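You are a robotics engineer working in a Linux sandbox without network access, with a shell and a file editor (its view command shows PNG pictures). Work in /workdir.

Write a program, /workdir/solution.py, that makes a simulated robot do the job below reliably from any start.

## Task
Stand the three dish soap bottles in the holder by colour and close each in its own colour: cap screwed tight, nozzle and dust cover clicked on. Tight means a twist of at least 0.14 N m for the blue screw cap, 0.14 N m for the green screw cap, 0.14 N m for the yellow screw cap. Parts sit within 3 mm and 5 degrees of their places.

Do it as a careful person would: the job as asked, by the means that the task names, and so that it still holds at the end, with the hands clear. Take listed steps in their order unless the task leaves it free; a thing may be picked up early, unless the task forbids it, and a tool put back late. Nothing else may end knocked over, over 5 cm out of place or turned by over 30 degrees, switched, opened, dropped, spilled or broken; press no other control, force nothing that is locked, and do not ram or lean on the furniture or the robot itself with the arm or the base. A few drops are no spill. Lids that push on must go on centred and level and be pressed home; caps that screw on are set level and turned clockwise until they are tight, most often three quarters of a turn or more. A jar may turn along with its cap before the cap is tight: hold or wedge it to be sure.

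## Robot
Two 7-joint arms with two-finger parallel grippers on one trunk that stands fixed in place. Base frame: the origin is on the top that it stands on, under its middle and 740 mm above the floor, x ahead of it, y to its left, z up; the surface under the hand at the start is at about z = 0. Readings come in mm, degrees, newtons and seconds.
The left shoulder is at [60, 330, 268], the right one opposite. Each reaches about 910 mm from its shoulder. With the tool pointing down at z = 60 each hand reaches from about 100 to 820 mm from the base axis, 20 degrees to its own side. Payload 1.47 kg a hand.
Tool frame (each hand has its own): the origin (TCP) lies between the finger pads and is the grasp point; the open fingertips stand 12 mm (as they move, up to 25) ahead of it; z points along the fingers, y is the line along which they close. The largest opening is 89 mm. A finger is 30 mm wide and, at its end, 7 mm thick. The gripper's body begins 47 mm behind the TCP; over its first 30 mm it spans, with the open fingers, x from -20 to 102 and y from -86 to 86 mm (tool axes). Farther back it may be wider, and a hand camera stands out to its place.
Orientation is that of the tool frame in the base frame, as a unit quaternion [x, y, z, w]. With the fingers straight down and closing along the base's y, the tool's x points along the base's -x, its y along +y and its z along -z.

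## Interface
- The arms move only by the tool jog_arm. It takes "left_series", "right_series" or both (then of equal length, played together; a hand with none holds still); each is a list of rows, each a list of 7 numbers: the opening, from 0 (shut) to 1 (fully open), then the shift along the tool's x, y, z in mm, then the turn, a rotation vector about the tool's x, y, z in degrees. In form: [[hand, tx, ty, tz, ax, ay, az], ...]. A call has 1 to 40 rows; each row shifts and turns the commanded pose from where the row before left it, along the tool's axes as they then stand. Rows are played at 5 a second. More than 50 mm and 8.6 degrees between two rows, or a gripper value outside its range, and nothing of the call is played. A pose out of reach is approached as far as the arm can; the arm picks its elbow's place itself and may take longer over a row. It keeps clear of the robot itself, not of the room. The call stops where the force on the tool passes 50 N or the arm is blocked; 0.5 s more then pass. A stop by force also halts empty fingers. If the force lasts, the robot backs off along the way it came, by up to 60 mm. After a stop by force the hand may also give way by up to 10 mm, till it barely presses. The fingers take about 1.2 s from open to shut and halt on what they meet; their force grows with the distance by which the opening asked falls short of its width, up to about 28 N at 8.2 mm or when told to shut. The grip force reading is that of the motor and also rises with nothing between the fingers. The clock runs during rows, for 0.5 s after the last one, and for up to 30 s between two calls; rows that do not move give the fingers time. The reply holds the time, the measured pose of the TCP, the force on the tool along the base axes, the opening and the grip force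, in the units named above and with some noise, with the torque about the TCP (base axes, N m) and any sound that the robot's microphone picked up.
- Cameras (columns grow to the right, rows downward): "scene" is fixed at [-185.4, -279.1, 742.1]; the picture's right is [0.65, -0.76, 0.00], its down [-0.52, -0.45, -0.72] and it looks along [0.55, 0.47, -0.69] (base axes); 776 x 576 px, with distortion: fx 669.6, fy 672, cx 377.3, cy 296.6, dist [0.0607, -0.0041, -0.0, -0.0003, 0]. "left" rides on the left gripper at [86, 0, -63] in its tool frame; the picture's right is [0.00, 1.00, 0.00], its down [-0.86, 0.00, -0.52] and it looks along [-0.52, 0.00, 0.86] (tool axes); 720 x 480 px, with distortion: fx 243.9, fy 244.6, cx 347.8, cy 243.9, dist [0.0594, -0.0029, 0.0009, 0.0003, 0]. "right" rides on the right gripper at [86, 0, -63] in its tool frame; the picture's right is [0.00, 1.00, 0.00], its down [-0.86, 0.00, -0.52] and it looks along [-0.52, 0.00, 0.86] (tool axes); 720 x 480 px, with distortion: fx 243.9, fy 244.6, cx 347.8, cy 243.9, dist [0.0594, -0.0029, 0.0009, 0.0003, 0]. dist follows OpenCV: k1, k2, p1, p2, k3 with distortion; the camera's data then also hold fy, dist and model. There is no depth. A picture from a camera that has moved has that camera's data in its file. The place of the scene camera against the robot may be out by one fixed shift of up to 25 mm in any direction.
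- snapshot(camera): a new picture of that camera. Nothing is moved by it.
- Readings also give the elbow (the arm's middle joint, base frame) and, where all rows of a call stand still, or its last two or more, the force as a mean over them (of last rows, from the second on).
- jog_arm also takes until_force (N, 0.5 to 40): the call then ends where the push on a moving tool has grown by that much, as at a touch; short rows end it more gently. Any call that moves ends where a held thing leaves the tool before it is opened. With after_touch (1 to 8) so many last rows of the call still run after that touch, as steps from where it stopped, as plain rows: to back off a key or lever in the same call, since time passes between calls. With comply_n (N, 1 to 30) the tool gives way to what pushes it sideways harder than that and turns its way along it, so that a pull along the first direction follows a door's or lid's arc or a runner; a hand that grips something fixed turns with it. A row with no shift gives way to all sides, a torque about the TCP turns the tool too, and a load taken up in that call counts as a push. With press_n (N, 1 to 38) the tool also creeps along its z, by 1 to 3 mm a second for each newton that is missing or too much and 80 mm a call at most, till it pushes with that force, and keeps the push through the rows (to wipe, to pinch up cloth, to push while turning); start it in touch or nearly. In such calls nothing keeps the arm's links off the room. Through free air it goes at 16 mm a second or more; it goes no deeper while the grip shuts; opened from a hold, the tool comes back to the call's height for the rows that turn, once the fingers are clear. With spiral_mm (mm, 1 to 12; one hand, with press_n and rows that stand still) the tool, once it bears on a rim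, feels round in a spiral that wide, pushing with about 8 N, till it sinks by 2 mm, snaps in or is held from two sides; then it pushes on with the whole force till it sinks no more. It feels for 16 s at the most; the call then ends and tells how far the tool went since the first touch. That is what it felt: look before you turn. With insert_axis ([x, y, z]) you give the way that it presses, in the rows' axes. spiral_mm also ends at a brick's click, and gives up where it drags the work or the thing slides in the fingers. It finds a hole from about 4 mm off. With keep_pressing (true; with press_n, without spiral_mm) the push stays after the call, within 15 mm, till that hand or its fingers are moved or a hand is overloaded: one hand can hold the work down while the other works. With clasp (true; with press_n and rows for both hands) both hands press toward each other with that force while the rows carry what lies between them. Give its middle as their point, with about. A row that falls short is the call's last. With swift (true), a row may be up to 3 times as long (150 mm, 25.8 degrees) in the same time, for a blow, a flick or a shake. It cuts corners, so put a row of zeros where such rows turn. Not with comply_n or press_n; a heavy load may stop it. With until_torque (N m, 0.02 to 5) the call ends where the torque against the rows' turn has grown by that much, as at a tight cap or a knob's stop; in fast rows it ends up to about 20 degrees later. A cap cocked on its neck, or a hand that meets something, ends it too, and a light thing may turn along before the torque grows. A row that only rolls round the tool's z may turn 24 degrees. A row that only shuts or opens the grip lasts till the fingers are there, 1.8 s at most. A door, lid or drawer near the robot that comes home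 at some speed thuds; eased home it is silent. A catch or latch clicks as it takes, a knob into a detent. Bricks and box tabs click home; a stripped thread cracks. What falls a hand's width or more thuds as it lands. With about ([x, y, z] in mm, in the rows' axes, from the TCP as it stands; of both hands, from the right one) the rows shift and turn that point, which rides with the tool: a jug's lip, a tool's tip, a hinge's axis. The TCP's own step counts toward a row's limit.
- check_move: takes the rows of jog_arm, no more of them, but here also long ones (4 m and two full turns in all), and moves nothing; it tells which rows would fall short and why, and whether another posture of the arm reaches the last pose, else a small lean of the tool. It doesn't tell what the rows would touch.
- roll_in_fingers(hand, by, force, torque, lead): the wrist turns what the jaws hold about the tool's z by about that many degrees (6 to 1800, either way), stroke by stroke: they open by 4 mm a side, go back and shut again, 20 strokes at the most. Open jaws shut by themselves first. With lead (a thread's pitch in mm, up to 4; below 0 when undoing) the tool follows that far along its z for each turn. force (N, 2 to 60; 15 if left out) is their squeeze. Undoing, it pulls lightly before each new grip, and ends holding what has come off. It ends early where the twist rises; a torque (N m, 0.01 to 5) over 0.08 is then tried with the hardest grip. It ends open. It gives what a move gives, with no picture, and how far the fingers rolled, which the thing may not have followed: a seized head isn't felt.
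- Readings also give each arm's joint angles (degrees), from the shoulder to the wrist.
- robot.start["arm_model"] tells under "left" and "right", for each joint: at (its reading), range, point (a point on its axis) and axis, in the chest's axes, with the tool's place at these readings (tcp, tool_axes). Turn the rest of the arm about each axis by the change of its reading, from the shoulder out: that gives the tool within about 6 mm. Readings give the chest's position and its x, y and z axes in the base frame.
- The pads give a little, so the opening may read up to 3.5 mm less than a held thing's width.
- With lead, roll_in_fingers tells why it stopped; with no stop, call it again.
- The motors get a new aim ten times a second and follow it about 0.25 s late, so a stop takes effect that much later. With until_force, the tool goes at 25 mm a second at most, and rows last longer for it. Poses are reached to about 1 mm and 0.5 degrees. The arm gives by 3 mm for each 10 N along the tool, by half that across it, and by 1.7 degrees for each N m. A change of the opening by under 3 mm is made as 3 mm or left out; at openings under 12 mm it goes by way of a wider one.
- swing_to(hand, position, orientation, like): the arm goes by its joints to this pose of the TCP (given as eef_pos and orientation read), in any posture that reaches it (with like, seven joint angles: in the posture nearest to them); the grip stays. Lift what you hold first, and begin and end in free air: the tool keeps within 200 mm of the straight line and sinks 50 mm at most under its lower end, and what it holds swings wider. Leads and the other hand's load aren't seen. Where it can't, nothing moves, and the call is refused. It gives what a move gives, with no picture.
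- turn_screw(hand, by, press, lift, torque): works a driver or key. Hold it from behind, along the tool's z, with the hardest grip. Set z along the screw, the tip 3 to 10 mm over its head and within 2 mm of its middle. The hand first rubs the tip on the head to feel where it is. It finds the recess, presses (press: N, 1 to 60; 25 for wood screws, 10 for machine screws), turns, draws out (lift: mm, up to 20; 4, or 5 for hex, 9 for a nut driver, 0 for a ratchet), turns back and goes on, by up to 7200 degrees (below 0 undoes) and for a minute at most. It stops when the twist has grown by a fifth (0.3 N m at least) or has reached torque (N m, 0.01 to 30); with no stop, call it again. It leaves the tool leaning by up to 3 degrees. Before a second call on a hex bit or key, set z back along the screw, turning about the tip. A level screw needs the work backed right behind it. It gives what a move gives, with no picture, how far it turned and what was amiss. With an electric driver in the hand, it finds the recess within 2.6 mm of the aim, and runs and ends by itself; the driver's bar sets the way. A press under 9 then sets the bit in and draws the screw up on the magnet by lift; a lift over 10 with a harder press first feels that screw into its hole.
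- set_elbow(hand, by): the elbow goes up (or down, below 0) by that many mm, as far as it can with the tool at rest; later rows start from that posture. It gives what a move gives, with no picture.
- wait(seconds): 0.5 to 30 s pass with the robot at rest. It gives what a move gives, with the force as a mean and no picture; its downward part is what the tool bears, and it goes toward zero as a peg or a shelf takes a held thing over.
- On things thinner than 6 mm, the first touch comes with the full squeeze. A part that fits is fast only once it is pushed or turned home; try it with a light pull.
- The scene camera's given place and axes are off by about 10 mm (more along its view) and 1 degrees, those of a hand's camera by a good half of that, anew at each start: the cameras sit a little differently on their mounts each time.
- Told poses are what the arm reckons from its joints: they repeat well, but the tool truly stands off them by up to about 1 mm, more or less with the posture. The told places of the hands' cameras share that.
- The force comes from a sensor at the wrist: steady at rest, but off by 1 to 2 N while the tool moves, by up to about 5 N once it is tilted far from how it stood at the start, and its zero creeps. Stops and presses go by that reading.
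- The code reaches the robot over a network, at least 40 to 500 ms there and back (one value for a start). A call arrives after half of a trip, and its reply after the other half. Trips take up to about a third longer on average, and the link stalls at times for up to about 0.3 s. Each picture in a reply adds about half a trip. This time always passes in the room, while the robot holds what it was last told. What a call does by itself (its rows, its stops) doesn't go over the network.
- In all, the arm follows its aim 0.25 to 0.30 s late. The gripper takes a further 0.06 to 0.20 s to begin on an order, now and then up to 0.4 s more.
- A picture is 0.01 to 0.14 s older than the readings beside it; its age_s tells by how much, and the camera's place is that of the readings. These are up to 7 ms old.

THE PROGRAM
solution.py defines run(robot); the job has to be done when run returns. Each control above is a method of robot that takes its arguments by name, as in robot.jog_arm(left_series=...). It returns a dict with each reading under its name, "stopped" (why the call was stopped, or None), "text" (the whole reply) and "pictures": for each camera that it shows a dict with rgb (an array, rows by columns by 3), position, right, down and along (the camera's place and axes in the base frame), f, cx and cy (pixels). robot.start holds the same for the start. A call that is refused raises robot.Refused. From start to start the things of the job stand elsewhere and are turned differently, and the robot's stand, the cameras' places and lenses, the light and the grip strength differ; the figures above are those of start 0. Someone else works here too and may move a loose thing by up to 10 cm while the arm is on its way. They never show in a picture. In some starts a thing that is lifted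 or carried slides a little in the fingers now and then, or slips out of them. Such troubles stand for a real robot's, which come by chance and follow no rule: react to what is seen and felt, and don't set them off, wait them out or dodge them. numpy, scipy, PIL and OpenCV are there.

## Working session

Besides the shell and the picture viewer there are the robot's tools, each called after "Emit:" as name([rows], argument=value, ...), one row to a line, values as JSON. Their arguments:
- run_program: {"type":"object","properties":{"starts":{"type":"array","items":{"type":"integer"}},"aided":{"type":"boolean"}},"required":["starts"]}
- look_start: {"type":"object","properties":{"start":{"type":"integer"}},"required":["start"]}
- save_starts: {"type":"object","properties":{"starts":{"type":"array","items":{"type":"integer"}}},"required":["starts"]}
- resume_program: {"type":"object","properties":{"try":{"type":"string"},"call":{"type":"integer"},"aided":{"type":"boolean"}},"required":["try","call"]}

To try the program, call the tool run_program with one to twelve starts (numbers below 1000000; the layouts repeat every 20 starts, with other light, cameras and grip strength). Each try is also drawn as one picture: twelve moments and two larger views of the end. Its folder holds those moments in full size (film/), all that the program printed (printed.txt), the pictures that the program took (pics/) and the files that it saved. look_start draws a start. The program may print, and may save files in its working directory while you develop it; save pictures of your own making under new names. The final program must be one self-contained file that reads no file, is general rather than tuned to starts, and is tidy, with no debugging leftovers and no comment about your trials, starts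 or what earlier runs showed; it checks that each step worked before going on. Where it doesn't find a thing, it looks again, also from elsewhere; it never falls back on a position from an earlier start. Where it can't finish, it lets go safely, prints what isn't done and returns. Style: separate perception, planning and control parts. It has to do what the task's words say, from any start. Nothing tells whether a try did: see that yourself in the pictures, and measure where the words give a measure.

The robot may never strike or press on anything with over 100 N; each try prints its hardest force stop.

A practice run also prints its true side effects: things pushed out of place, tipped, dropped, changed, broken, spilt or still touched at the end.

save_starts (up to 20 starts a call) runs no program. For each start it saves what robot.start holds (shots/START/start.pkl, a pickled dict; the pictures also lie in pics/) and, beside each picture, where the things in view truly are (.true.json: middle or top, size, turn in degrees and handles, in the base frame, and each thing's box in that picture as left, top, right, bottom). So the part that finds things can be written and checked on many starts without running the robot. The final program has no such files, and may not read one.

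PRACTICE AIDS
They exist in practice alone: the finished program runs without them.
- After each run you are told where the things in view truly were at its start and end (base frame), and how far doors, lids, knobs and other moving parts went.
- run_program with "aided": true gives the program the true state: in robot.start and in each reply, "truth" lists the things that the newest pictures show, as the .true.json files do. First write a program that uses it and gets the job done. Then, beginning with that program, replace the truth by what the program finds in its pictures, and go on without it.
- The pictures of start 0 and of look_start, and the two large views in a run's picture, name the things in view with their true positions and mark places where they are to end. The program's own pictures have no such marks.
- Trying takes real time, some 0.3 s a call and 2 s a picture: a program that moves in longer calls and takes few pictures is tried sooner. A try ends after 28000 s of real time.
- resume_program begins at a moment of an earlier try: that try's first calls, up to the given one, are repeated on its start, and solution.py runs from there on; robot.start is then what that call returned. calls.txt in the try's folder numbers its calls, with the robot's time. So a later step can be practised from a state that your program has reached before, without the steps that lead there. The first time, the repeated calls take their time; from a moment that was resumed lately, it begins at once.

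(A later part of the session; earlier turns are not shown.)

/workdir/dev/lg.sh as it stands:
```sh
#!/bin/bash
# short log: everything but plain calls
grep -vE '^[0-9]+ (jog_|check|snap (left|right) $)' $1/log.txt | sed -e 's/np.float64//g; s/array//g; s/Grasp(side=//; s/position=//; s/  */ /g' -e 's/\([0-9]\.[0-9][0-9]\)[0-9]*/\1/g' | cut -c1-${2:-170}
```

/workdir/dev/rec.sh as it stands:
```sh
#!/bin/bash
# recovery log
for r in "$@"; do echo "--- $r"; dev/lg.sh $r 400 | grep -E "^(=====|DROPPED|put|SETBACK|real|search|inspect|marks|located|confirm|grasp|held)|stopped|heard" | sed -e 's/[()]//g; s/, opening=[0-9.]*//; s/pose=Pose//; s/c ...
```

Emit:
run_program(starts=[3004,41125,8886,652107], aided=true)

```text
start 3004: the program ran to its end; ended at 1044 s after 393 calls; force stops 0; side effects: none; picture: runs/045_start3004/film.png
truly, at the start (base frame, mm): blue dish soap bottle middle [429.0, -148.0, 69.0], turned -94.0 degrees; green dish soap bottle middle [312.0, 287.0, 69.0], turned -88.0 degrees; yellow dish soap bottle middle [419.0, 355.0, 69.0], turned 16.0 degrees; blue screw cap middle [186.0, 284.0, 18.0], turned 6.0 degrees; blue nozzle middle [287.0, -67.0, 9.0], turned 145.0 degrees; blue dust cover middle [322.0, 67.0, 13.0], turned -161.0 degrees; green screw cap middle [330.0, -167.0, 18.0], turned 24.0 degrees; green nozzle middle [201.0, 44.0, 9.0], turned -110.0 degrees; green dust cover middle [254.0, 3.0, 13.0], turned 31.0 degrees; yellow screw cap middle [333.0, 215.0, 18.0], turned 174.0 degrees; yellow nozzle middle [325.0, 13.0, 9.0], turned 15.0 degrees; yellow dust cover middle [208.0, 170.0, 13.0], turned 160.0 degrees; leaflet middle [595.0, 54.0, 133.0], turned -80.0 degrees; pump barrel middle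 [410.0, -285.0, 42.0], turned -90.0 degrees; ball cage middle [320.0, -285.0, 9.0], turned -90.0 degrees; gasket middle [387.0, -375.0, 19.0], turned -90.0 degrees
truly, at the end (base frame, mm): blue dish soap bottle middle [390.0, 134.0, 77.0], turned -90.0 degrees; green dish soap bottle middle [390.0, 50.0, 77.0], turned -89.0 degrees; yellow dish soap bottle middle [390.0, -35.0, 77.0], turned -90.0 degrees; blue screw cap middle [390.0, 134.0, 148.0], turned 101.0 degrees; blue dust cover middle [390.0, 134.0, 161.0], turned -145.0 degrees; green screw cap middle [390.0, 50.0, 148.0], turned -87.0 degrees; green nozzle middle [390.0, 50.0, 161.0], turned -149.0 degrees; green dust cover middle [390.0, 50.0, 161.0], turned -9.0 degrees; yellow screw cap middle [390.0, -35.0, 148.0], turned 154.0 degrees; yellow nozzle middle [390.0, -35.0, 161.0], turned -16.0 degrees; yellow dust cover middle [390.0, -35.0, 161.0], turned -159.0 degrees; piston middle [410.0, -610.0, 38.0], turned -90.0 degrees; leaflet middle [619.0, -540.0, 133.0], turned -90.0 degrees; gasket middle [387.0, -375.0, 19.0], turned -90.0 degrees; valve ball middle [325.0, -375.0, 19.0], turned -90.0 degrees
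making room: it isn't where it was
All three bottles are closed.

start 41125: the program ran to its end; ended at 948 s after 385 calls; force stops 0; side effects: none; picture: runs/045_start41125/film.png
truly, at the start (base frame, mm): blue dish soap bottle middle [467.0, -231.0, 69.0], turned -8.0 degrees; green dish soap bottle middle [368.0, 208.0, 69.0], turned -82.0 degrees; yellow dish soap bottle middle [300.0, 255.0, 69.0], turned -169.0 degrees; blue screw cap middle [188.0, 242.0, 18.0], turned -153.0 degrees; blue nozzle middle [243.0, -205.0, 9.0], turned -125.0 degrees; blue dust cover middle [209.0, 52.0, 13.0], turned 94.0 degrees; green screw cap middle [279.0, -268.0, 18.0], turned 163.0 degrees; green nozzle middle [233.0, 150.0, 9.0], turned 119.0 degrees; green dust cover middle [197.0, -65.0, 13.0], turned 42.0 degrees; yellow screw cap middle [302.0, 161.0, 18.0], turned -158.0 degrees; yellow nozzle middle [263.0, -72.0, 9.0], turned -127.0 degrees; yellow dust cover middle [72.0, 203.0, 13.0], turned 14.0 degrees; leaflet middle [556.0, 46.0, 133.0], turned -83.0 degrees; pump barrel middle [360.0, -335.0, 42.0], turned -90.0 degrees; ball cage middle [270.0, -335.0, 9.0], turned -90.0 degrees; gasket middle [337.0, -425.0, 19.0], turned -90.0 degrees
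truly, at the end (base frame, mm): blue dish soap bottle middle [340.0, 85.0, 77.0], turned 90.0 degrees; green dish soap bottle middle [340.0, 0.0, 77.0], turned -89.0 degrees; yellow dish soap bottle middle [340.0, -86.0, 77.0], turned 90.0 degrees; blue screw cap middle [340.0, 85.0, 148.0], turned 147.0 degrees; blue dust cover middle [340.0, 85.0, 161.0], turned 134.0 degrees; green screw cap middle [340.0, 0.0, 148.0], turned 113.0 degrees; green dust cover middle [340.0, 0.0, 161.0], turned -54.0 degrees; yellow screw cap middle [340.0, -86.0, 148.0], turned -6.0 degrees; yellow nozzle middle [340.0, -85.0, 161.0], turned -35.0 degrees; yellow dust cover middle [340.0, -86.0, 161.0], turned 17.0 degrees; leaflet middle [569.0, -590.0, 133.0], turned -90.0 degrees; piston middle [360.0, -660.0, 38.0], turned -90.0 degrees; gasket middle [337.0, -425.0, 19.0], turned -90.0 degrees; valve ball middle [275.0, -425.0, 19.0], turned -90.0 degrees; pump barrel middle [360.0, -335.0, 42.0], turned -90.0 degrees
green dust cover: it isn't where it was
All three bottles are closed.

start 8886: the program ran to its end; ended at 933 s after 337 calls; force stops 0; side effects: none; picture: runs/045_start8886/film.png
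truly, at the start (base frame, mm): blue dish soap bottle middle [360.0, -172.0, 69.0], turned -100.0 degrees; green dish soap bottle middle [375.0, 293.0, 69.0], turned -79.0 degrees; yellow dish soap bottle middle [452.0, 342.0, 69.0], turned -109.0 degrees; blue screw cap middle [309.0, 273.0, 18.0], turned -113.0 degrees; blue nozzle middle [307.0, -84.0, 9.0], turned 10.0 degrees; blue dust cover middle [262.0, 130.0, 13.0], turned -79.0 degrees; green screw cap middle [237.0, -172.0, 18.0], turned 160.0 degrees; green nozzle middle [145.0, 87.0, 9.0], turned 1.0 degrees; green dust cover middle [318.0, 159.0, 13.0], turned 111.0 degrees; yellow screw cap middle [205.0, 84.0, 18.0], turned 145.0 degrees; yellow nozzle middle [268.0, -85.0, 9.0], turned -19.0 degrees; yellow dust cover middle [245.0, 250.0, 13.0], turned -168.0 degrees; leaflet middle [558.0, 49.0, 133.0], turned -78.0 degrees; pump barrel middle [410.0, -285.0, 42.0], turned -90.0 degrees; ball cage middle [320.0, -285.0, 9.0], turned -90.0 degrees; gasket middle [387.0, -375.0, 19.0], turned -90.0 degrees
truly, at the end (base frame, mm): green dish soap bottle middle [390.0, 50.0, 77.0], turned 92.0 degrees; yellow dish soap bottle middle [390.0, -36.0, 77.0], turned -90.0 degrees; blue screw cap middle [390.0, 134.0, 148.0], turned -26.0 degrees; blue dust cover middle [390.0, 134.0, 161.0], turned -59.0 degrees; green screw cap middle [390.0, 50.0, 148.0], turned -23.0 degrees; green dust cover middle [390.0, 50.0, 161.0], turned -149.0 degrees; yellow screw cap middle [390.0, -36.0, 148.0], turned -75.0 degrees; yellow nozzle middle [390.0, -36.0, 161.0], turned -58.0 degrees; yellow dust cover middle [390.0, -36.0, 161.0], turned -168.0 degrees; piston middle [410.0, -610.0, 38.0], turned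 -90.0 degrees; leaflet middle [619.0, -540.0, 133.0], turned -90.0 degrees; gasket middle [387.0, -375.0, 19.0], turned -90.0 degrees; valve ball middle [325.0, -375.0, 19.0], turned -90.0 degrees
All three bottles are closed.

start 652107: the program ran to its end; ended at 1336 s after 546 calls; force stops 0; side effects: none; picture: runs/045_start652107/film.png
truly, at the start (base frame, mm): blue dish soap bottle middle [378.0, -255.0, 69.0], turned -122.0 degrees; green dish soap bottle middle [383.0, 232.0, 69.0], turned -168.0 degrees; yellow dish soap bottle middle [330.0, 318.0, 69.0], turned 61.0 degrees; blue screw cap middle [235.0, 273.0, 18.0], turned -96.0 degrees; blue nozzle middle [149.0, -141.0, 9.0], turned -40.0 degrees; blue dust cover middle [173.0, 3.0, 13.0], turned 84.0 degrees; green screw cap middle [256.0, -247.0, 18.0], turned 11.0 degrees; green nozzle middle [274.0, 163.0, 9.0], turned -91.0 degrees; green dust cover middle [204.0, -49.0, 13.0], turned 171.0 degrees; yellow screw cap middle [300.0, 231.0, 18.0], turned -113.0 degrees; yellow nozzle middle [237.0, 0.0, 9.0], turned 27.0 degrees; yellow dust cover middle [160.0, 79.0, 13.0], turned -10.0 degrees; leaflet middle [567.0, 107.0, 133.0], turned -87.0 degrees; pump barrel middle [360.0, -335.0, 42.0], turned -90.0 degrees; ball cage middle [270.0, -335.0, 9.0], turned -90.0 degrees; gasket middle [337.0, -425.0, 19.0], turned -90.0 degrees
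truly, at the end (base frame, mm): blue dish soap bottle middle [340.0, 85.0, 77.0], turned -91.0 degrees; green dish soap bottle middle [340.0, 0.0, 77.0], turned -90.0 degrees; yellow dish soap bottle middle [340.0, -85.0, 77.0], turned 91.0 degrees; blue screw cap middle [340.0, 85.0, 148.0], turned -59.0 degrees; blue dust cover middle [340.0, 85.0, 161.0], turned 54.0 degrees; green screw cap middle [340.0, 0.0, 148.0], turned 154.0 degrees; green dust cover middle [340.0, 0.0, 161.0], turned 133.0 degrees; yellow screw cap middle [340.0, -85.0, 148.0], turned 17.0 degrees; yellow nozzle middle [340.0, -85.0, 161.0], turned 28.0 degrees; yellow dust cover middle [340.0, -85.0, 161.0], turned -43.0 degrees; leaflet middle [569.0, -590.0, 133.0], turned -90.0 degrees; piston middle [360.0, -660.0, 38.0], turned -90.0 degrees; gasket middle [337.0, -425.0, 19.0], turned -90.0 degrees; valve ball middle [275.0, -425.0, 19.0], turned -90.0 degrees; pump barrel middle [360.0, -335.0, 42.0], turned -90.0 degrees
blue bottle: it slipped out of the fingers
blue bottle: it isn't where it was
blue screw cap: it slipped out of the fingers
blue screw cap: it slipped out of the fingers
All three bottles are closed.
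```

```bash
cd /workdir; python3 dev/margins.py runs/045_*; W=170 dev/rec.sh runs/045_start652107 | head -90
```

```text
045_start3004 rec 6.8..14 cal 0.97..0.97 share 0.58..1 shift 0..2.1 w -0.9..0.3 top -0.2..0.8 sag -0.3..0.4 cap 0.75..1 roll [545, 517, 529]
       bot 32.1 31.8 31.7 | cap 10.8 11.1 11.0 | noz 3.9 3.9 3.8 | cov 19.1 18.8 19.0
045_start41125 rec 2.3..14 cal 0.96..0.97 share 0.76..1 shift 0..1.6 w -1..0.3 top 0.3..1.3 sag -0.2..0.9 cap 0.75..1 roll [504, 504, 524]
       bot 32.2 5.0 32.2 31.8 | cap 10.6 11.1 10.7 | noz 3.2 4.2 4.1 | cov 18.9 18.9 21.0
045_start652107 rec 5.1..9.9 cal 0.98..0.99 share 0.79..1 shift 0..3.1 w -0.8..0.4 top 0.1..1.1 sag -0.6..0.8 cap 0.77..0.99 roll [529, 544, 524]
       bot 31.7 32.0 32.2 | cap 10.8 11.4 14.2 | noz 1.6 0.1 0.2 3.5 4.3 3.8 | cov 19.0 18.9 18.8
045_start8886 rec 2.4..14 cal 0.97..0.98 share 0.78..1 shift 0.14..3.3 w -1.2..0.3 top 0..0.6 sag -0.2..0.1 cap 0.77..1 roll [545, 545, 524]
       bot 31.7 31.9 6.1 3.7 5.5 6.2 31.8 | cap 11.4 11.3 11.0 | noz 3.9 3.8 4.3 | cov 19.0 19.2 19.0
--- runs/045_start652107
===== blue bottle
grasp 'right', [ 376.6, -255.1, 108. ], y238.64, l0, gap 92.30, c 8.45
confirm bottle blue sight 1.00 share 1.00 [ 376.6 -255.1 69. ] [0.3 1.8 0. ] turned 0.5
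confirm bottle blue sight 1.00 share 1.00 [ 376.6 -255.1 69. ] [0.5 2.4 0. ] turned 0.0
held [ -0.2 0. 107.5] 36.19 36.0
SETBACK blue bottle it slipped out of the fingers
===== blue bottle
search 0.36 [376.7, 49.4, 28.1], [-0.2, 1. , 0. ]
search 1.06 [393., 13., 69.], [0., 0., 1.]
located 'bottle', 'blue' [393. 13. 69.] tilt 0 dir 0 true [395.0, 14.0, 69.0], 0, -90.0
grasp 'left', [393. , 13. , 105.3], y357.55, l0, gap 6.28, c 39.53
confirm bottle blue sight 1.00 share 0.31 [393. 13. 69.] [0.7 0. 0. ] turned 0.5
SETBACK blue bottle it isn't where it was
===== blue bottle
search 1.03 [392.8, 12.8, 69. ], [0., 0., 1.]
located 'bottle', 'blue' [392.8 12.8 69. ] tilt 0 dir 0 true [395.0, 14.0, 69.0], 0, -90.0
grasp 'right', [392.8, 12.8, 105.3], y178.23, l0, gap 17.85, c 60.47
confirm bottle blue sight 1.00 share 0.97 [392.8 12.8 69. ] [1.1 1.1 0. ] turned 1.0
confirm bottle blue sight 1.00 share 0.99 [392.8 12.8 69. ] [1.3 1.7 0. ] turned 0.8
held [ -0.4 0. 106. ] 56.37 56.4
===== blue screw cap
grasp 'left', [236.3, 271.7, 31. ], y170, l-20, gap 17.98, c 31.22
confirm cap blue sight 1.00 share 1.00 [232.2 272.5 18. ] [ 2.3 -0. 0. ] turned 0.0
held [ 7.1 0. 29.9] 31.01 31.3
putting 0 cost 4
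put Pose[330.9, 286.6, 30.5], y105, l-20.0 strain 1
grasp 'left', [329.9, 290. , 29.4], y200, l0, gap 22.67, c 1.21
confirm cap blue sight 1.00 share 1.00 [329.9 290. 18. ] [-0.3 0.1 0. ] turned 0.0
confirm cap blue sight 1.00 share 0.91 [329.6 290.2 18. ] [-0.1 -0.2 0. ] turned 0.0
held [ 0.3 0. 29.3] 30.88 31.3
SETBACK blue screw cap it slipped out of the fingers
===== blue screw cap
search 2.0 [438.3, 150. , 13.6], [-0.5, 0.7, -0.5]
grasp 'left', [338.3, 150. , 203.6], y0, l0, gap 45.76, c 11.52
grasp 'left', [478.9, 289.2, 293.6], y253.73, l0, gap 100.0, c 14.95
inspect 1.77 [437.8, 150.6, 13.6], [-0.5, 0.7, -0.5]
grasp 'left', [461.1, 7.5, 293.6], y99.24, l0, gap 100.0, c 16.32
grasp 'left', [414.6, 293.7, 293.6], y279.24, l0, gap 100.0, c 14.97
located 'cap', 'blue' [437.9 150.3 13.6] tilt 121 dir 125 true [438.0, 151.0, 14.0], 122, -137.0
grasp 'left', [435.3, 153.9, 31.6], y305.47, l-30, gap 21.75, c 108.96
confirm cap blue sight 1.00 share 0.92 [437.9 150.3 13.6] [ 0.6 -0.3 0. ] turned 0.9
held [-13.3 0. 17.9] 31.00 30.3
putting 0 cost 68
put Pose[ 201.6, -110. , 26.8], y180, l64.0 strain 21
SETBACK blue screw cap it slipped out of the fingers
===== blue screw cap
search 2.61 [ -38.5, -111.9, 18. ], [0., 0., 1.]
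grasp 'right', [ -71. , -130.7, 83. ], y30, l0, gap 56.95, c 6.08
grasp 'right', [-77.7, 27.7, 298. ], y285.67, l0, gap 100.0, c 14.17
grasp 'right', [-142.2, -10.6, 298. ], y315.67, l0, gap 100.0, c 14.22
grasp 'left', [-142.2, -10.6, 298. ], y315.67, l0, gap 100.0, c 15.52
grasp 'right', [-110. , -42.1, 208. ], y315.67, l0, gap 100.0, c 22.36
grasp 'left', [-110. , -42.1, 208. ], y315.67, l0, gap 100.0, c 23.57
grasp 'right', [-65.5, -15.7, 208. ], y285.67, l0, gap 100.0, c 36.29
grasp 'left', [ -11.7, -138.1, 83. ], y135.67, l0, gap 56.96, c 44.48
grasp 'right', [-81.4, -70. , 128. ], y315.67, l0, gap 99.10, c 47.26
grasp 'left', [-81.4, -70. , 128. ], y315.67, l0, gap 99.10, c 48.08
grasp 'right', [-65.3, -85.7, 83. ], y315.67, l0, gap 56.96, c 51.15
grasp 'left', [-65.3, -85.7, 83. ], y315.67, l0, gap 56.96, c 51.67
grasp 'right', [-54.7, -54.2, 128. ], y285.67, l0, gap 99.11, c 62.87
inspect 1.0 [ -37.5, -111.4, 18. ], [0., 0., 1.]
located 'cap', 'blue' [ -37.5 -111.4 18. ] tilt 0 dir 0 true [-35.0, -111.0, 18.0], 0, 78.0
grasp 'left', [ -37.5, -111.4, 29.3], y90, l0, gap 100.0, c 19.24
grasp 'right', [ -37.5, -111.4, 29.3], y90, l0, gap 100.0, c 22.47
grasp 'left', [ -37.5, -111.4, 29.3], y50, l0, gap 100.0, c 22.35
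confirm cap blue sight 1.00 share 1.00 [ -37.5 -111.4 18. ] [2. 0.4 0. ] turned 0.0
confirm cap blue sight 1.00 share 0.99 [ -35.5 -111. 18. ] [-0.1 0.1 0. ] turned 0.0
held [-0.7 0. 28.7] 30.89 31.3
361 roll l 899.4 {'by': 720, 'force': 25, 'torque': 0.2, 'lead': 3} [339.8, 84.6, 159.0] yaw136.2  ['fingers rolled: 544.0', 'strokes: 6', 'stopped: the twist at the wris
```

```bash
cd /workdir && cat build.sh && ./build.sh final && wc -l solution.py && awk 'length>100' solution.py; python3 tmp/unused.py; grep -n "log(" solution.py; ls runs | tail -5
```

```text
#!/bin/bash
cd /workdir
if [ "$1" = final ]; then cat src/[a-e]_*.py | grep -v '# dev$' > solution.py; else cat src/[a-e]_*.py dev/debug.py > solution.py; fi
python3 -m py_compile solution.py && wc -l solution.py
1663 solution.py
1663 solution.py
undefined set()
612:    red, green, blue = cv2.split(cv2.GaussianBlur(np.log(view.balanced + 0.02), (0, 0), 1.0))
044_start90763
045_start3004
045_start41125
045_start652107
045_start8886
```

```bash
cd /workdir && sed -n 1,520p solution.py
```

```text
"""Stand three dish soap bottles in their holder and close each with cap, nozzle and dust cover.

Lengths are in mm, angles in degrees, forces in N, and places in the robot's base frame.
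"""
from collections import Counter, namedtuple
from contextlib import suppress
from functools import cache, cached_property
from itertools import permutations, product

import cv2
import numpy as np
from scipy.optimize import least_squares
from scipy.spatial import cKDTree
from scipy.spatial.transform import Rotation


# ---------------------------------------------------------------------------------------------
# Shapes of the things and of the robot
# ---------------------------------------------------------------------------------------------

def turn(axis, degrees):
    """The rotation about the y or z axis."""
    cos, sin = np.cos(np.radians(degrees)), np.sin(np.radians(degrees))
    if axis == "y":
        return np.array([[cos, 0, sin], [0, 1, 0], [-sin, 0, cos]])
    return np.array([[cos, -sin, 0], [sin, cos, 0], [0, 0, 1]])


def unit(vector):
    return vector / max(np.linalg.norm(vector), 1e-9)


def arccos(cosine):
    return np.degrees(np.arccos(np.clip(cosine, -1, 1)))


def bearing(vector):
    return np.degrees(np.arctan2(vector[1], vector[0]))


def wrap(degrees, period=360.0):
    return (degrees + period / 2) % period - period / 2


def block(xs, ys, zs):
    return np.stack(np.meshgrid(xs, ys, zs, indexing="ij"), -1).reshape(-1, 3).astype(float)


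def disc(radius):
    square = block(*[np.linspace(-radius, radius, 11)] * 2, [0])
    return square[np.linalg.norm(square, axis=1) <= radius]


def rings(*profile, stretch=1.0, squareness=2.0):
    """Points of a body made of level rings, each given as (radius, height)."""
    angles = np.linspace(0, 2 * np.pi, 32, endpoint=False)
    ring = np.stack([np.cos(angles), np.sin(angles)], 1)
    ring = np.sign(ring) * np.abs(ring) ** (2 / squareness) * [stretch, 1]
    return np.concatenate([np.c_[r * ring, np.full(len(ring), z)] for r, z in profile])


def column(radius, low, high, **form):
    return rings(*[(radius, z) for z in np.linspace(low, high, int((high - low) / 10) + 2)], **form)


COLOURS = ("blue", "green", "yellow")
SIDES = {"left": 1, "right": -1}

# The parts in the order of assembly. Over a part's foot, "side" is the height of its straight side
# and "grip" that at which the pads hold it. "play" is how much wider the fingers open for it,
# "seat" the height of its foot when fitted, "settles" the tilt from which it drops onto its foot,
# and "lies" the tilts at which it rests when fallen.
Part = namedtuple("Part", "name width height side grip play seat settles lies")
PARTS = {
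    "bottle": Part("bottle", 36, 138, 105, 96, 26, 8, 6, (90,)),
    "cap": Part("screw cap", 31, 36, 18, 17, 18, 130, 35, (90, 121)),
    "nozzle": Part("nozzle", 17, 17, 17, 16, 18, 152, 24, (90,)),
    "cover": Part("dust cover", 26, 25, 25, 19.5, 18, 149, 22, (90,)),
}
NAMES = list(product(PARTS, COLOURS))
POCKET_PITCH, HOLDER_HEIGHT = 84.5, 40
CAP_TORQUE, CAP_LEAD = 0.2, 3

# The coloured part of each thing as convex pieces, with the origin under its middle.
SHAPES = {
    "holder": [block((-30, 30), (-125, 125), (1.3, 40)), block((-30, 30), (-140, 140), (1.3, 8))],
    "bottle": [rings((16.3, 3), (17.0, 6), (17.0, 100), stretch=1.59, squareness=4.5)],
    "cap": [rings((15.2, 0.6), (15.2, 18)), rings((11, 10), (11, 21.5)),
            rings((5.1, 10), (5.1, 35.5))],
    "nozzle": [rings((8.3, 0.6), (8.3, 17))],
    "cover": [rings((12.2, 0.2), (12.2, 24.4))],
}

# Points all over each thing, which the hand has to keep clear of.
BODIES = {
    "holder": np.r_[block(np.linspace(-30, 30, 11), np.linspace(-125, 125, 41), (0, 13, 27, 40)),
                    block(np.linspace(-30, 30, 11), (-140, -132, 132, 140), (0, 10))],
    "bottle": np.r_[column(18, 0, 112, stretch=1.56, squareness=4.5), column(14, 120, 138)],
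    "cap": np.r_[column(15.5, 0, 18), column(11, 21, 22), column(5, 28, 36)],
    "nozzle": column(8.5, 0, 17),
    "cover": column(13, 0, 25),
}

# What tells the ends of a part apart: the shade in an open foot, or the white label under a
# bottle's neck. "faces" holds the points and the outward normal of each patch, "least" the least
# strength that counts, and "length" that of the coloured part.
Mark = namedtuple("Mark", "faces least length")
MARKS = {
    "bottle": Mark([(block(np.linspace(-16, 16, 9), [18 * s], np.linspace(66, 88, 12)), (0, s, 0))
                    for s in (-1, 1)], 0.4, 113),
    "nozzle": Mark([(disc(6.8), (0, 0, -1))], 0.33, 17),
    "cover": Mark([(disc(9.5), (0, 0, -1))], 0.07, 25),
}

SHOULDERS = {side: np.array([60.0, 330.0 * sign, 268.0]) for side, sign in SIDES.items()}
UPPER_ARM, FOREARM, WRIST_OFFSET, HAND_LENGTH = 297.7, 351.2, 76.0, 247.0
# The angles by which the axes of the links' own joints miss the elbow.
UPPER_ARM_CRANK, FOREARM_CRANK = 10.15, 12.75
COLUMN_RADIUS, FOREARM_RADIUS, WRIST_RADIUS = 70, 55, 85
FULL_OPENING, CAMERA_OFFSET = 88.8, (86, 0, -63)
WRIST_BLOCKS = [((-49, 49), (-52, 52), (-150, -77)), ((-46, 46), (-46, 46), (-330, -150)),
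                ((20, 108), (-25, 25), (-150, -47))]


def tip_reach(opening):
    """How far the fingertips stand ahead of the TCP; the fingers swing on 55 mm links."""
    return np.sqrt(55.0 ** 2 - (opening / 2 - 9.0) ** 2) - 30.3


def hand_blocks(opening):
    """The gripper's front and its fingers as boxes (x, y and z ranges) in the tool frame."""
    tip, half = tip_reach(opening), opening / 2
    blocks = [((-22, 22), (-50, 50), (-150, -47))]
    for s in (-1, 1):
        blocks += [((-15, 15), (s * half, s * (half + 8)), (tip - 62, tip)),
                   ((-15, 15), (s * half, s * (half + 14)), (tip - 62, tip - 20)),
                   ((-18, 18), (s * half, s * (half + 26)), (-80, tip - 45)),
                   ((-18, 18), (s * half, s * (half + 42)), (-110, -47))]
    return blocks


def tool_axes(yaw, lean=0.0):
    """Fingers down; at yaw 0 the camera is on the robot's side, and a lean over 0 raises it."""
    return turn("z", yaw) @ np.diag([-1.0, 1.0, -1.0]) @ turn("y", lean)


class Thing:
    def __init__(self, kind, colour, position, axes=np.eye(3)):
        self.kind, self.colour = kind, colour
        self.position, self.axes = np.array(position, float), axes

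    @property
    def name(self):
        return self.kind, self.colour

    @property
    def yaw(self):
        return np.degrees(np.arctan2(-self.axes[0, 1], self.axes[1, 1]))

    @property
    def is_upright(self):
        return self.axes[2, 2] > 0.9

    @property
    def middle(self):
        return self.place((0, 0, PARTS[self.kind].height / 2))

    @property
    def is_round(self):
        return self.kind != "bottle" and abs(self.axes[2, 2]) > 0.9

    def place(self, points):
        return np.asarray(points, float) @ self.axes.T + self.position

    def pieces(self):
        return [self.place(piece) for piece in SHAPES[self.kind]]

    def body(self):
        return self.place(BODIES[self.kind])

    def carried(self, position=np.zeros(3), axes=np.eye(3)):
        """This thing, given in a frame with that pose, in the outer frame."""
        return Thing(self.kind, self.colour, position + axes @ self.position, axes @ self.axes)

    def relative_to(self, position, axes):
        return self.carried(-axes.T @ position, axes.T)


def resting(kind, colour, spot, axes=np.eye(3)):
    """A thing that rests on the table with these axes and its middle over that spot."""
    thing = Thing(kind, colour, (0, 0, 0), axes)
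    thing.position = np.r_[spot[:2] - thing.middle[:2], -thing.body()[:, 2].min()]
    return thing


def is_supported(thing, holder):
    """Whether the thing is on the holder if it is over that, and on the table if it isn't."""
    over = (np.abs(thing.relative_to(holder.position, holder.axes).middle[:2]) < (30, 125)).all()
    return over == (thing.body()[:, 2].min() > 4)


def is_apart(thing, others, distance=12):
    """Whether the thing's middle is at least that far from those of the other parts."""
    return all(other.kind == "holder" or np.linalg.norm(thing.middle - other.middle) > distance
               for other in others)


# ---------------------------------------------------------------------------------------------
# Perception
# ---------------------------------------------------------------------------------------------

HUES = {"wood": (8, 35), "yellow": (33, 70), "green": (90, 165), "blue": (185, 250)}
TINTS = {"wood": (1, 0, -1), "yellow": (0.4, 0.6, -1), "green": (-0.6, 1, -0.4), "blue": (-1, 0, 1)}
BOTTLE_SHOULDER = 92


class Camera:
    """A hand camera: its told place on the tool, and the error of that place once measured."""

    def __init__(self, picture, hand_position, hand_axes):
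        position, axes = told_pose(picture)
        self.offset = hand_axes.T @ (position - hand_position)
        self.axes = hand_axes.T @ axes
        self.correct(np.zeros(6))

    def correct(self, error):
        self.error = np.array(error, float)
        self.twist = Rotation.from_rotvec(error[3:], degrees=True).as_matrix()


def told_pose(picture):
    u, _, vt = np.linalg.svd(np.stack([picture[k] for k in ("right", "down", "along")], 1))
    return np.array(picture["position"], float), u @ vt


def sample(image, pixels, mode=cv2.INTER_LINEAR):
    pixels = np.asarray(pixels, np.float32)
    if not pixels.size:
        return np.zeros(pixels.shape[:-1], image.dtype)
    return cv2.remap(image, pixels[..., 0], pixels[..., 1], mode)


class View:
    """One picture of a hand camera, with the geometry to measure in it."""

    def __init__(self, picture, camera, opening):
        self.rgb, self.camera, self.opening = picture["rgb"], camera, opening
        self.told_position, self.told_axes = told_pose(picture)
        self.tool_axes = self.told_axes @ camera.axes.T
        self.tool_position = self.told_position - self.tool_axes @ camera.offset
        self.focal = np.array([picture["f"], picture.get("fy", picture["f"])])
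        self.centre = np.array([picture["cx"], picture["cy"]])
        self.lens = np.array(picture.get("dist", np.zeros(5)), float)
        self.size = np.array(self.rgb.shape[1::-1])
        self.tint, self.purity, self.mask = map(cache, (self.tint, self.purity, self.mask))

    @property
    def position(self):
        return self.told_position + self.told_axes @ self.camera.error[:3]

    @property
    def axes(self):
        return self.told_axes @ self.camera.twist

    def pinhole(self, points):
        local = (np.asarray(points, float) - self.position) @ self.axes
        return local[..., :2] / np.maximum(local[..., 2:], 1.0)

    def distort(self, flat):
        x, y = flat[..., 0], flat[..., 1]
        k1, k2, p1, p2, k3 = self.lens
        r2 = np.minimum(x * x + y * y, 9.0)
        gain = 1 + r2 * (k1 + r2 * (k2 + r2 * k3))
        return np.stack([x * gain + 2 * p1 * x * y + p2 * (r2 + 2 * x * x),
                         y * gain + 2 * p2 * x * y + p1 * (r2 + 2 * y * y)], -1)

    def project(self, points):
        return self.distort(self.pinhole(points)) * self.focal + self.centre

    def on_level(self, pixels, height):
        """Where the rays through these pixels meet a level plane."""
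        wanted = (np.asarray(pixels, float) - self.centre) / self.focal
        flat = wanted.copy()
        for _ in range(12):
            flat += 0.8 * (wanted - self.distort(flat))
        rays = np.concatenate([flat, np.ones_like(flat[..., :1])], -1) @ self.axes.T
        return self.position + rays * (height - self.position[2]) / np.minimum(rays[..., 2:], -1e-3)

    def shows(self, points, border=4):
        """Which points lie in the picture and not behind the hand."""
        pixels = self.project(points)
        clear = ((pixels > border) & (pixels < self.size - 1 - border)).all(-1)
        eye = (self.position - self.tool_position) @ self.tool_axes
        rays = (points - self.position) @ self.tool_axes + 1e-9
        for ranges in hand_blocks(self.opening):
            low, high = (np.array(ranges, float).T - eye)[:, None] / rays.reshape(-1, 3)
            enter, leave = np.minimum(low, high).max(1), np.maximum(low, high).min(1)
            clear &= ((enter > leave) | (enter > 1) | (leave < 0)).reshape(clear.shape)
        return clear

    @cached_property
    def balanced(self):
        """The picture with its commonest grey, that of the table, scaled to one."""
        image = cv2.GaussianBlur(self.rgb.astype(np.float32), (0, 0), 0.7)
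        spots = image[:self.size[1] * 2 // 3:4, ::4].reshape(-1, 3)
        high, low = spots.max(1), spots.min(1)
        grey = spots[(high - low < 0.3 * high) & (high > 30)]
        return image / np.median(grey if len(grey) else spots + 1, 0)

    @cached_property
    def hsv(self):
        return cv2.split(cv2.cvtColor(self.balanced, cv2.COLOR_RGB2HSV))

    def tint(self, colour):
        return self.balanced @ np.array(TINTS[colour], np.float32)

    def purity(self, colour):
        """The saturation where the hue is about that colour's, and zero elsewhere."""
        hue, saturation, value = self.hsv
        low, high = HUES[colour]
        return saturation * value / (value + 0.1) * ((hue > low) & (hue < high))

    def mask(self, colour):
        return (self.purity(colour) > 0.27).astype(np.uint8)


def outline(view, thing):
    """Points on a thing's silhouette (in its own frame), their pixels and outward normals."""
    pieces = thing.pieces()
    flats = [(view.pinhole(piece) * view.focal).astype(np.float32) for piece in pieces]
    hulls = [cv2.convexHull(flat, returnPoints=False)[:, 0] for flat in flats]
    points, tangents = [], []
    for k, (corners, flat, hull) in enumerate(zip(SHAPES[thing.kind], flats, hulls)):
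        following = np.roll(hull, -1)
        run = np.r_[0, np.cumsum(np.linalg.norm(flat[following] - flat[hull], axis=1))]
        count = int(np.clip(run[-1] / 2, 24, 300))
        at = (np.arange(count) + 0.5) * run[-1] / count
        edge = np.clip(np.searchsorted(run, at) - 1, 0, len(hull) - 1)
        share = ((at - run[edge]) / np.maximum(run[edge + 1] - run[edge], 1e-9))[:, None]
        a, b = hull[edge], following[edge]
        spots = flat[a] + (flat[b] - flat[a]) * share
        outside = np.ones(count, bool)
        for m in set(range(len(pieces))) - {k}:
            polygon = flats[m][hulls[m]]
            normals = right_normals(np.roll(polygon, -1, 0) - polygon)
            beyond = (spots @ normals.T - (polygon * normals).sum(1)).max(1)
            outside &= beyond > (-0.01 if k < m else 0.3)
        points.append((corners[a] + (corners[b] - corners[a]) * share)[outside])
        tangents.append((corners[b] - corners[a])[outside])
    points, tangents = np.concatenate(points), np.concatenate(tangents)
    vivid = points[:, 2] < BOTTLE_SHOULDER
    points, tangents = points[vivid], tangents[vivid]
    pixels = view.project(thing.place(points))
    ahead = view.project(thing.place(points + tangents / 1e3))
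    return points, pixels, right_normals(ahead - pixels)


def right_normals(steps):
    lengths = np.maximum(np.linalg.norm(steps, axis=1, keepdims=True), 1e-12)
    return steps[:, ::-1] * [1, -1] / lengths


def colour_edges(view, colour, pixels, normals, reach):
    """How far along each normal the colour ends, and whether it does so within reach."""
    steps = np.arange(-reach - 3.5, reach + 3.6, 0.5)
    lines = pixels[:, None] + normals[:, None] * steps[:, None]
    tint, purity = sample(view.tint(colour), lines), sample(view.purity(colour), lines)
    drop = tint[:, :-4] + tint[:, 1:-3] - tint[:, 3:-1] - tint[:, 4:]
    before, here, after = drop[:, 3:-5], drop[:, 4:-4], drop[:, 5:-3]
    inner, outer = np.maximum(purity[:, :-12], purity[:, 2:-10]), purity[:, 12:]
    valid = (inner > 0.17) & (outer < 0.62 * inner) & (here >= np.maximum(before, after))
    steps = steps[6:-6]
    nearness = 1 - np.abs(steps) / (2 * reach + 4)
    best = np.arange(len(pixels)), np.argmax(here * valid * nearness, 1)
    before, here, after = before[best], here[best], after[best]
    shift = steps[best[1]] + 0.25 * (before - after) / np.minimum(before - 2 * here + after, -1e-6)
    return shift, valid[best] & (here > 0.05)


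def fit_outline(views, thing, guess, spread, apply, reaches):
    """Adjusts the values that apply() sets until the thing's outline lies on its colour edges."""
    values = guess = np.array(guess, float)
    for reach in reaches:
        apply(values)
        targets = []
        for view in views:
            points, pixels, normals = outline(view, thing)
            shift, found = colour_edges(view, thing.colour, pixels, normals, reach)
            found &= view.shows(thing.place(points))
            targets.append((view, points[found], normals[found],
                            ((pixels * normals).sum(1) + shift)[found]))

        def misfit(trial):
            apply(trial)
            gaps = [(view.project(thing.place(points)) * normals).sum(1) - edge
                    for view, points, normals, edge in targets]
            return np.concatenate(gaps + [(trial - guess) / spread])

        values = least_squares(misfit, values, loss="cauchy", f_scale=max(0.4, reach / 4),
                               x_scale="jac", max_nfev=8).x
    apply(values)


def agreement(view, thing):
    """The share of the thing's outline that is in sight, and of that the share on a colour edge."""
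    points, pixels, normals = outline(view, thing)
    in_sight = view.shows(thing.place(points))
    shift, found = colour_edges(view, thing.colour, pixels, normals, 3)
    matches = found & in_sight & (np.abs(shift) < (2.5 if thing.kind == "bottle" else 1.3))
    return in_sight.sum() / max(len(points), 1), matches.sum() / max(in_sight.sum(), 1)


def find_holder(view):
    """A rough pose of the holder, from matching its top face in a picture seen from above."""
    cell = 2.5
    xs, ys = np.arange(100, 700, cell), np.arange(-400, 400, cell)
    wood = view.tint("wood") * view.mask("wood")
    u, v = np.meshgrid(*[np.arange(-60, 61) * cell] * 2, indexing="ij")
    best = (0.0, None)
    for height in (20, 40, 60):
        top = sample(wood, view.project(block(xs, ys, [height]).reshape(len(xs), len(ys), 3)))
        for yaw in range(-90, 90, 3):
            cos, sin = np.cos(np.radians(yaw)), np.sin(np.radians(yaw))
            across, along = np.abs(u * cos + v * sin), np.abs(v * cos - u * sin)
            face = (across < 30) & (along < 125)
            pockets = (across < 20) & (along < 120) & (np.abs(wrap(along, 84.0)) < 30)
            pattern = (face - 0.75 * pockets).astype(np.float32)
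            scores = cv2.matchTemplate(top, pattern, cv2.TM_CCOEFF_NORMED)
            scores *= cv2.boxFilter(top, -1, (21, 21))[60:-60, 60:-60] > 0.05
            _, score, _, (j, i) = cv2.minMaxLoc(scores)
            if score > best[0]:
                best = (score, Thing("holder", "wood", (xs[i + 60], ys[j + 60], 0),
                                     turn("z", yaw)))
    return best[1] if best[0] > 0.5 else None


def calibrate(camera, views, holder):
    """Finds the camera's true place on the tool together with the holder's pose."""
    def apply(values):
        holder.position[:2], holder.axes = values[:2], turn("z", values[2])
        camera.correct(values[3:])

    guess = np.r_[holder.position[:2], holder.yaw, camera.error]
    fit_outline(views, holder, guess, [30, 30, 10, 8, 8, 15, 1, 1, 1], apply, (18, 12, 8, 4, 2, 2))
    return np.median([agreement(view, holder)[1] for view in views])


def refine(views, thing, reaches=(6, 3, 2), spread=10.0):
    """Slides a thing level (and turns it, unless it is round) onto its colour edges."""
    middle, start = thing.middle, thing.carried(-thing.middle)

    def apply(values):
        moved = start.carried(middle + [values[0], values[1], 0],
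                              turn("z", 0 if thing.is_round else values[2]))
        thing.position, thing.axes = moved.position, moved.axes

    fit_outline(views, thing, np.zeros(3), [spread, spread, 30], apply, reaches)
    return thing


def prop_up(views, thing):
    """A lying thing with one end raised, as if on something, where that fits the views better."""
    propped, start = thing.carried(), thing.carried(-thing.middle)
    heading = turn("z", bearing(thing.axes[:, 2]))

    def apply(values):
        moved = start.carried(thing.middle + values[:3],
                              turn("z", values[3]) @ heading @ turn("y", values[4]) @ heading.T)
        propped.position, propped.axes = moved.position, moved.axes

    fit_outline(views, propped, np.zeros(5), [10, 10, 10, 30, 15], apply, (12, 10, 6, 3, 2))
    return propped if evidence(views, propped) > 1.15 * evidence(views, thing) else thing


def contrast(view, thing):
    """How much more of the thing's colour lies just inside its silhouette than just outside."""
    corners = view.project(np.concatenate(thing.pieces())).astype(np.float32)
    hull = cv2.convexHull(corners)[:, 0]
    if (hull.min(0) < 0).any() or (hull.max(0) > view.size).any():
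        return 0.0
    run = np.r_[0, np.cumsum(np.linalg.norm(np.roll(hull, -1, 0) - hull, axis=1))]
    at = np.linspace(0, run[-1], 40, endpoint=False)
    rim = np.stack([np.interp(at, run, np.r_[column, column[0]]) for column in hull.T], 1)
    middle = rim.mean(0)
    inside, outside = sample(view.mask(thing.colour), middle + (rim - middle) * [[[0.7]], [[1.3]]],
                             cv2.INTER_NEAREST).mean(1)
    return inside - outside


def ways_to_rest(kind, colour, fallen):
    """A thing standing on the table, and if it may have fallen, lying or raised on the holder."""
    attitudes = [turn("z", yaw) for yaw in (range(0, 180, 30) if kind == "bottle" else (0,))]
    if not fallen:
        return [Thing(kind, colour, np.zeros(3), axes) for axes in attitudes]
    pocketed = [Thing(kind, colour, (0, 0, PARTS["bottle"].seat), axes) for axes in attitudes]
    attitudes += [turn("z", yaw) @ turn("y", tilt) @ turn("z", spin) for yaw, tilt, spin in product(
        range(0, 180 if kind in MARKS else 360, 30), PARTS[kind].lies,
        (0, 90) if kind == "bottle" else (0,))]
    return pocketed + [resting(kind, colour, np.zeros(2), axes).carried((0, 0, level))
                       for axes, level in product(attitudes, (0, HOLDER_HEIGHT))]


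def hidden_by(view, things, margin):
    """Which pixels these things cover, or come that close to."""
    hidden = np.zeros(view.size[::-1], np.uint8)
    for thing in things:
        cv2.fillConvexPoly(hidden, cv2.convexHull(view.project(thing.body()).astype(np.int32)), 1)
    return cv2.dilate(hidden, np.ones((2 * margin + 1,) * 2))


def patches(view, colour, known):
    """The middle and the area of each patch of that colour that isn't a known thing, in pixels."""
    mask = view.mask(colour) > hidden_by(view, [k for k in known if k.colour == colour], 1)
    for contour in cv2.findContours(np.uint8(mask), cv2.RETR_EXTERNAL, cv2.CHAIN_APPROX_NONE)[0]:
        moments = cv2.moments(cv2.convexHull(contour))
        if moments["m00"] >= 20:
            yield np.array([moments["m10"], moments["m01"]]) / moments["m00"], moments["m00"]


def candidates(view, kind, colour, known, fallen):
```

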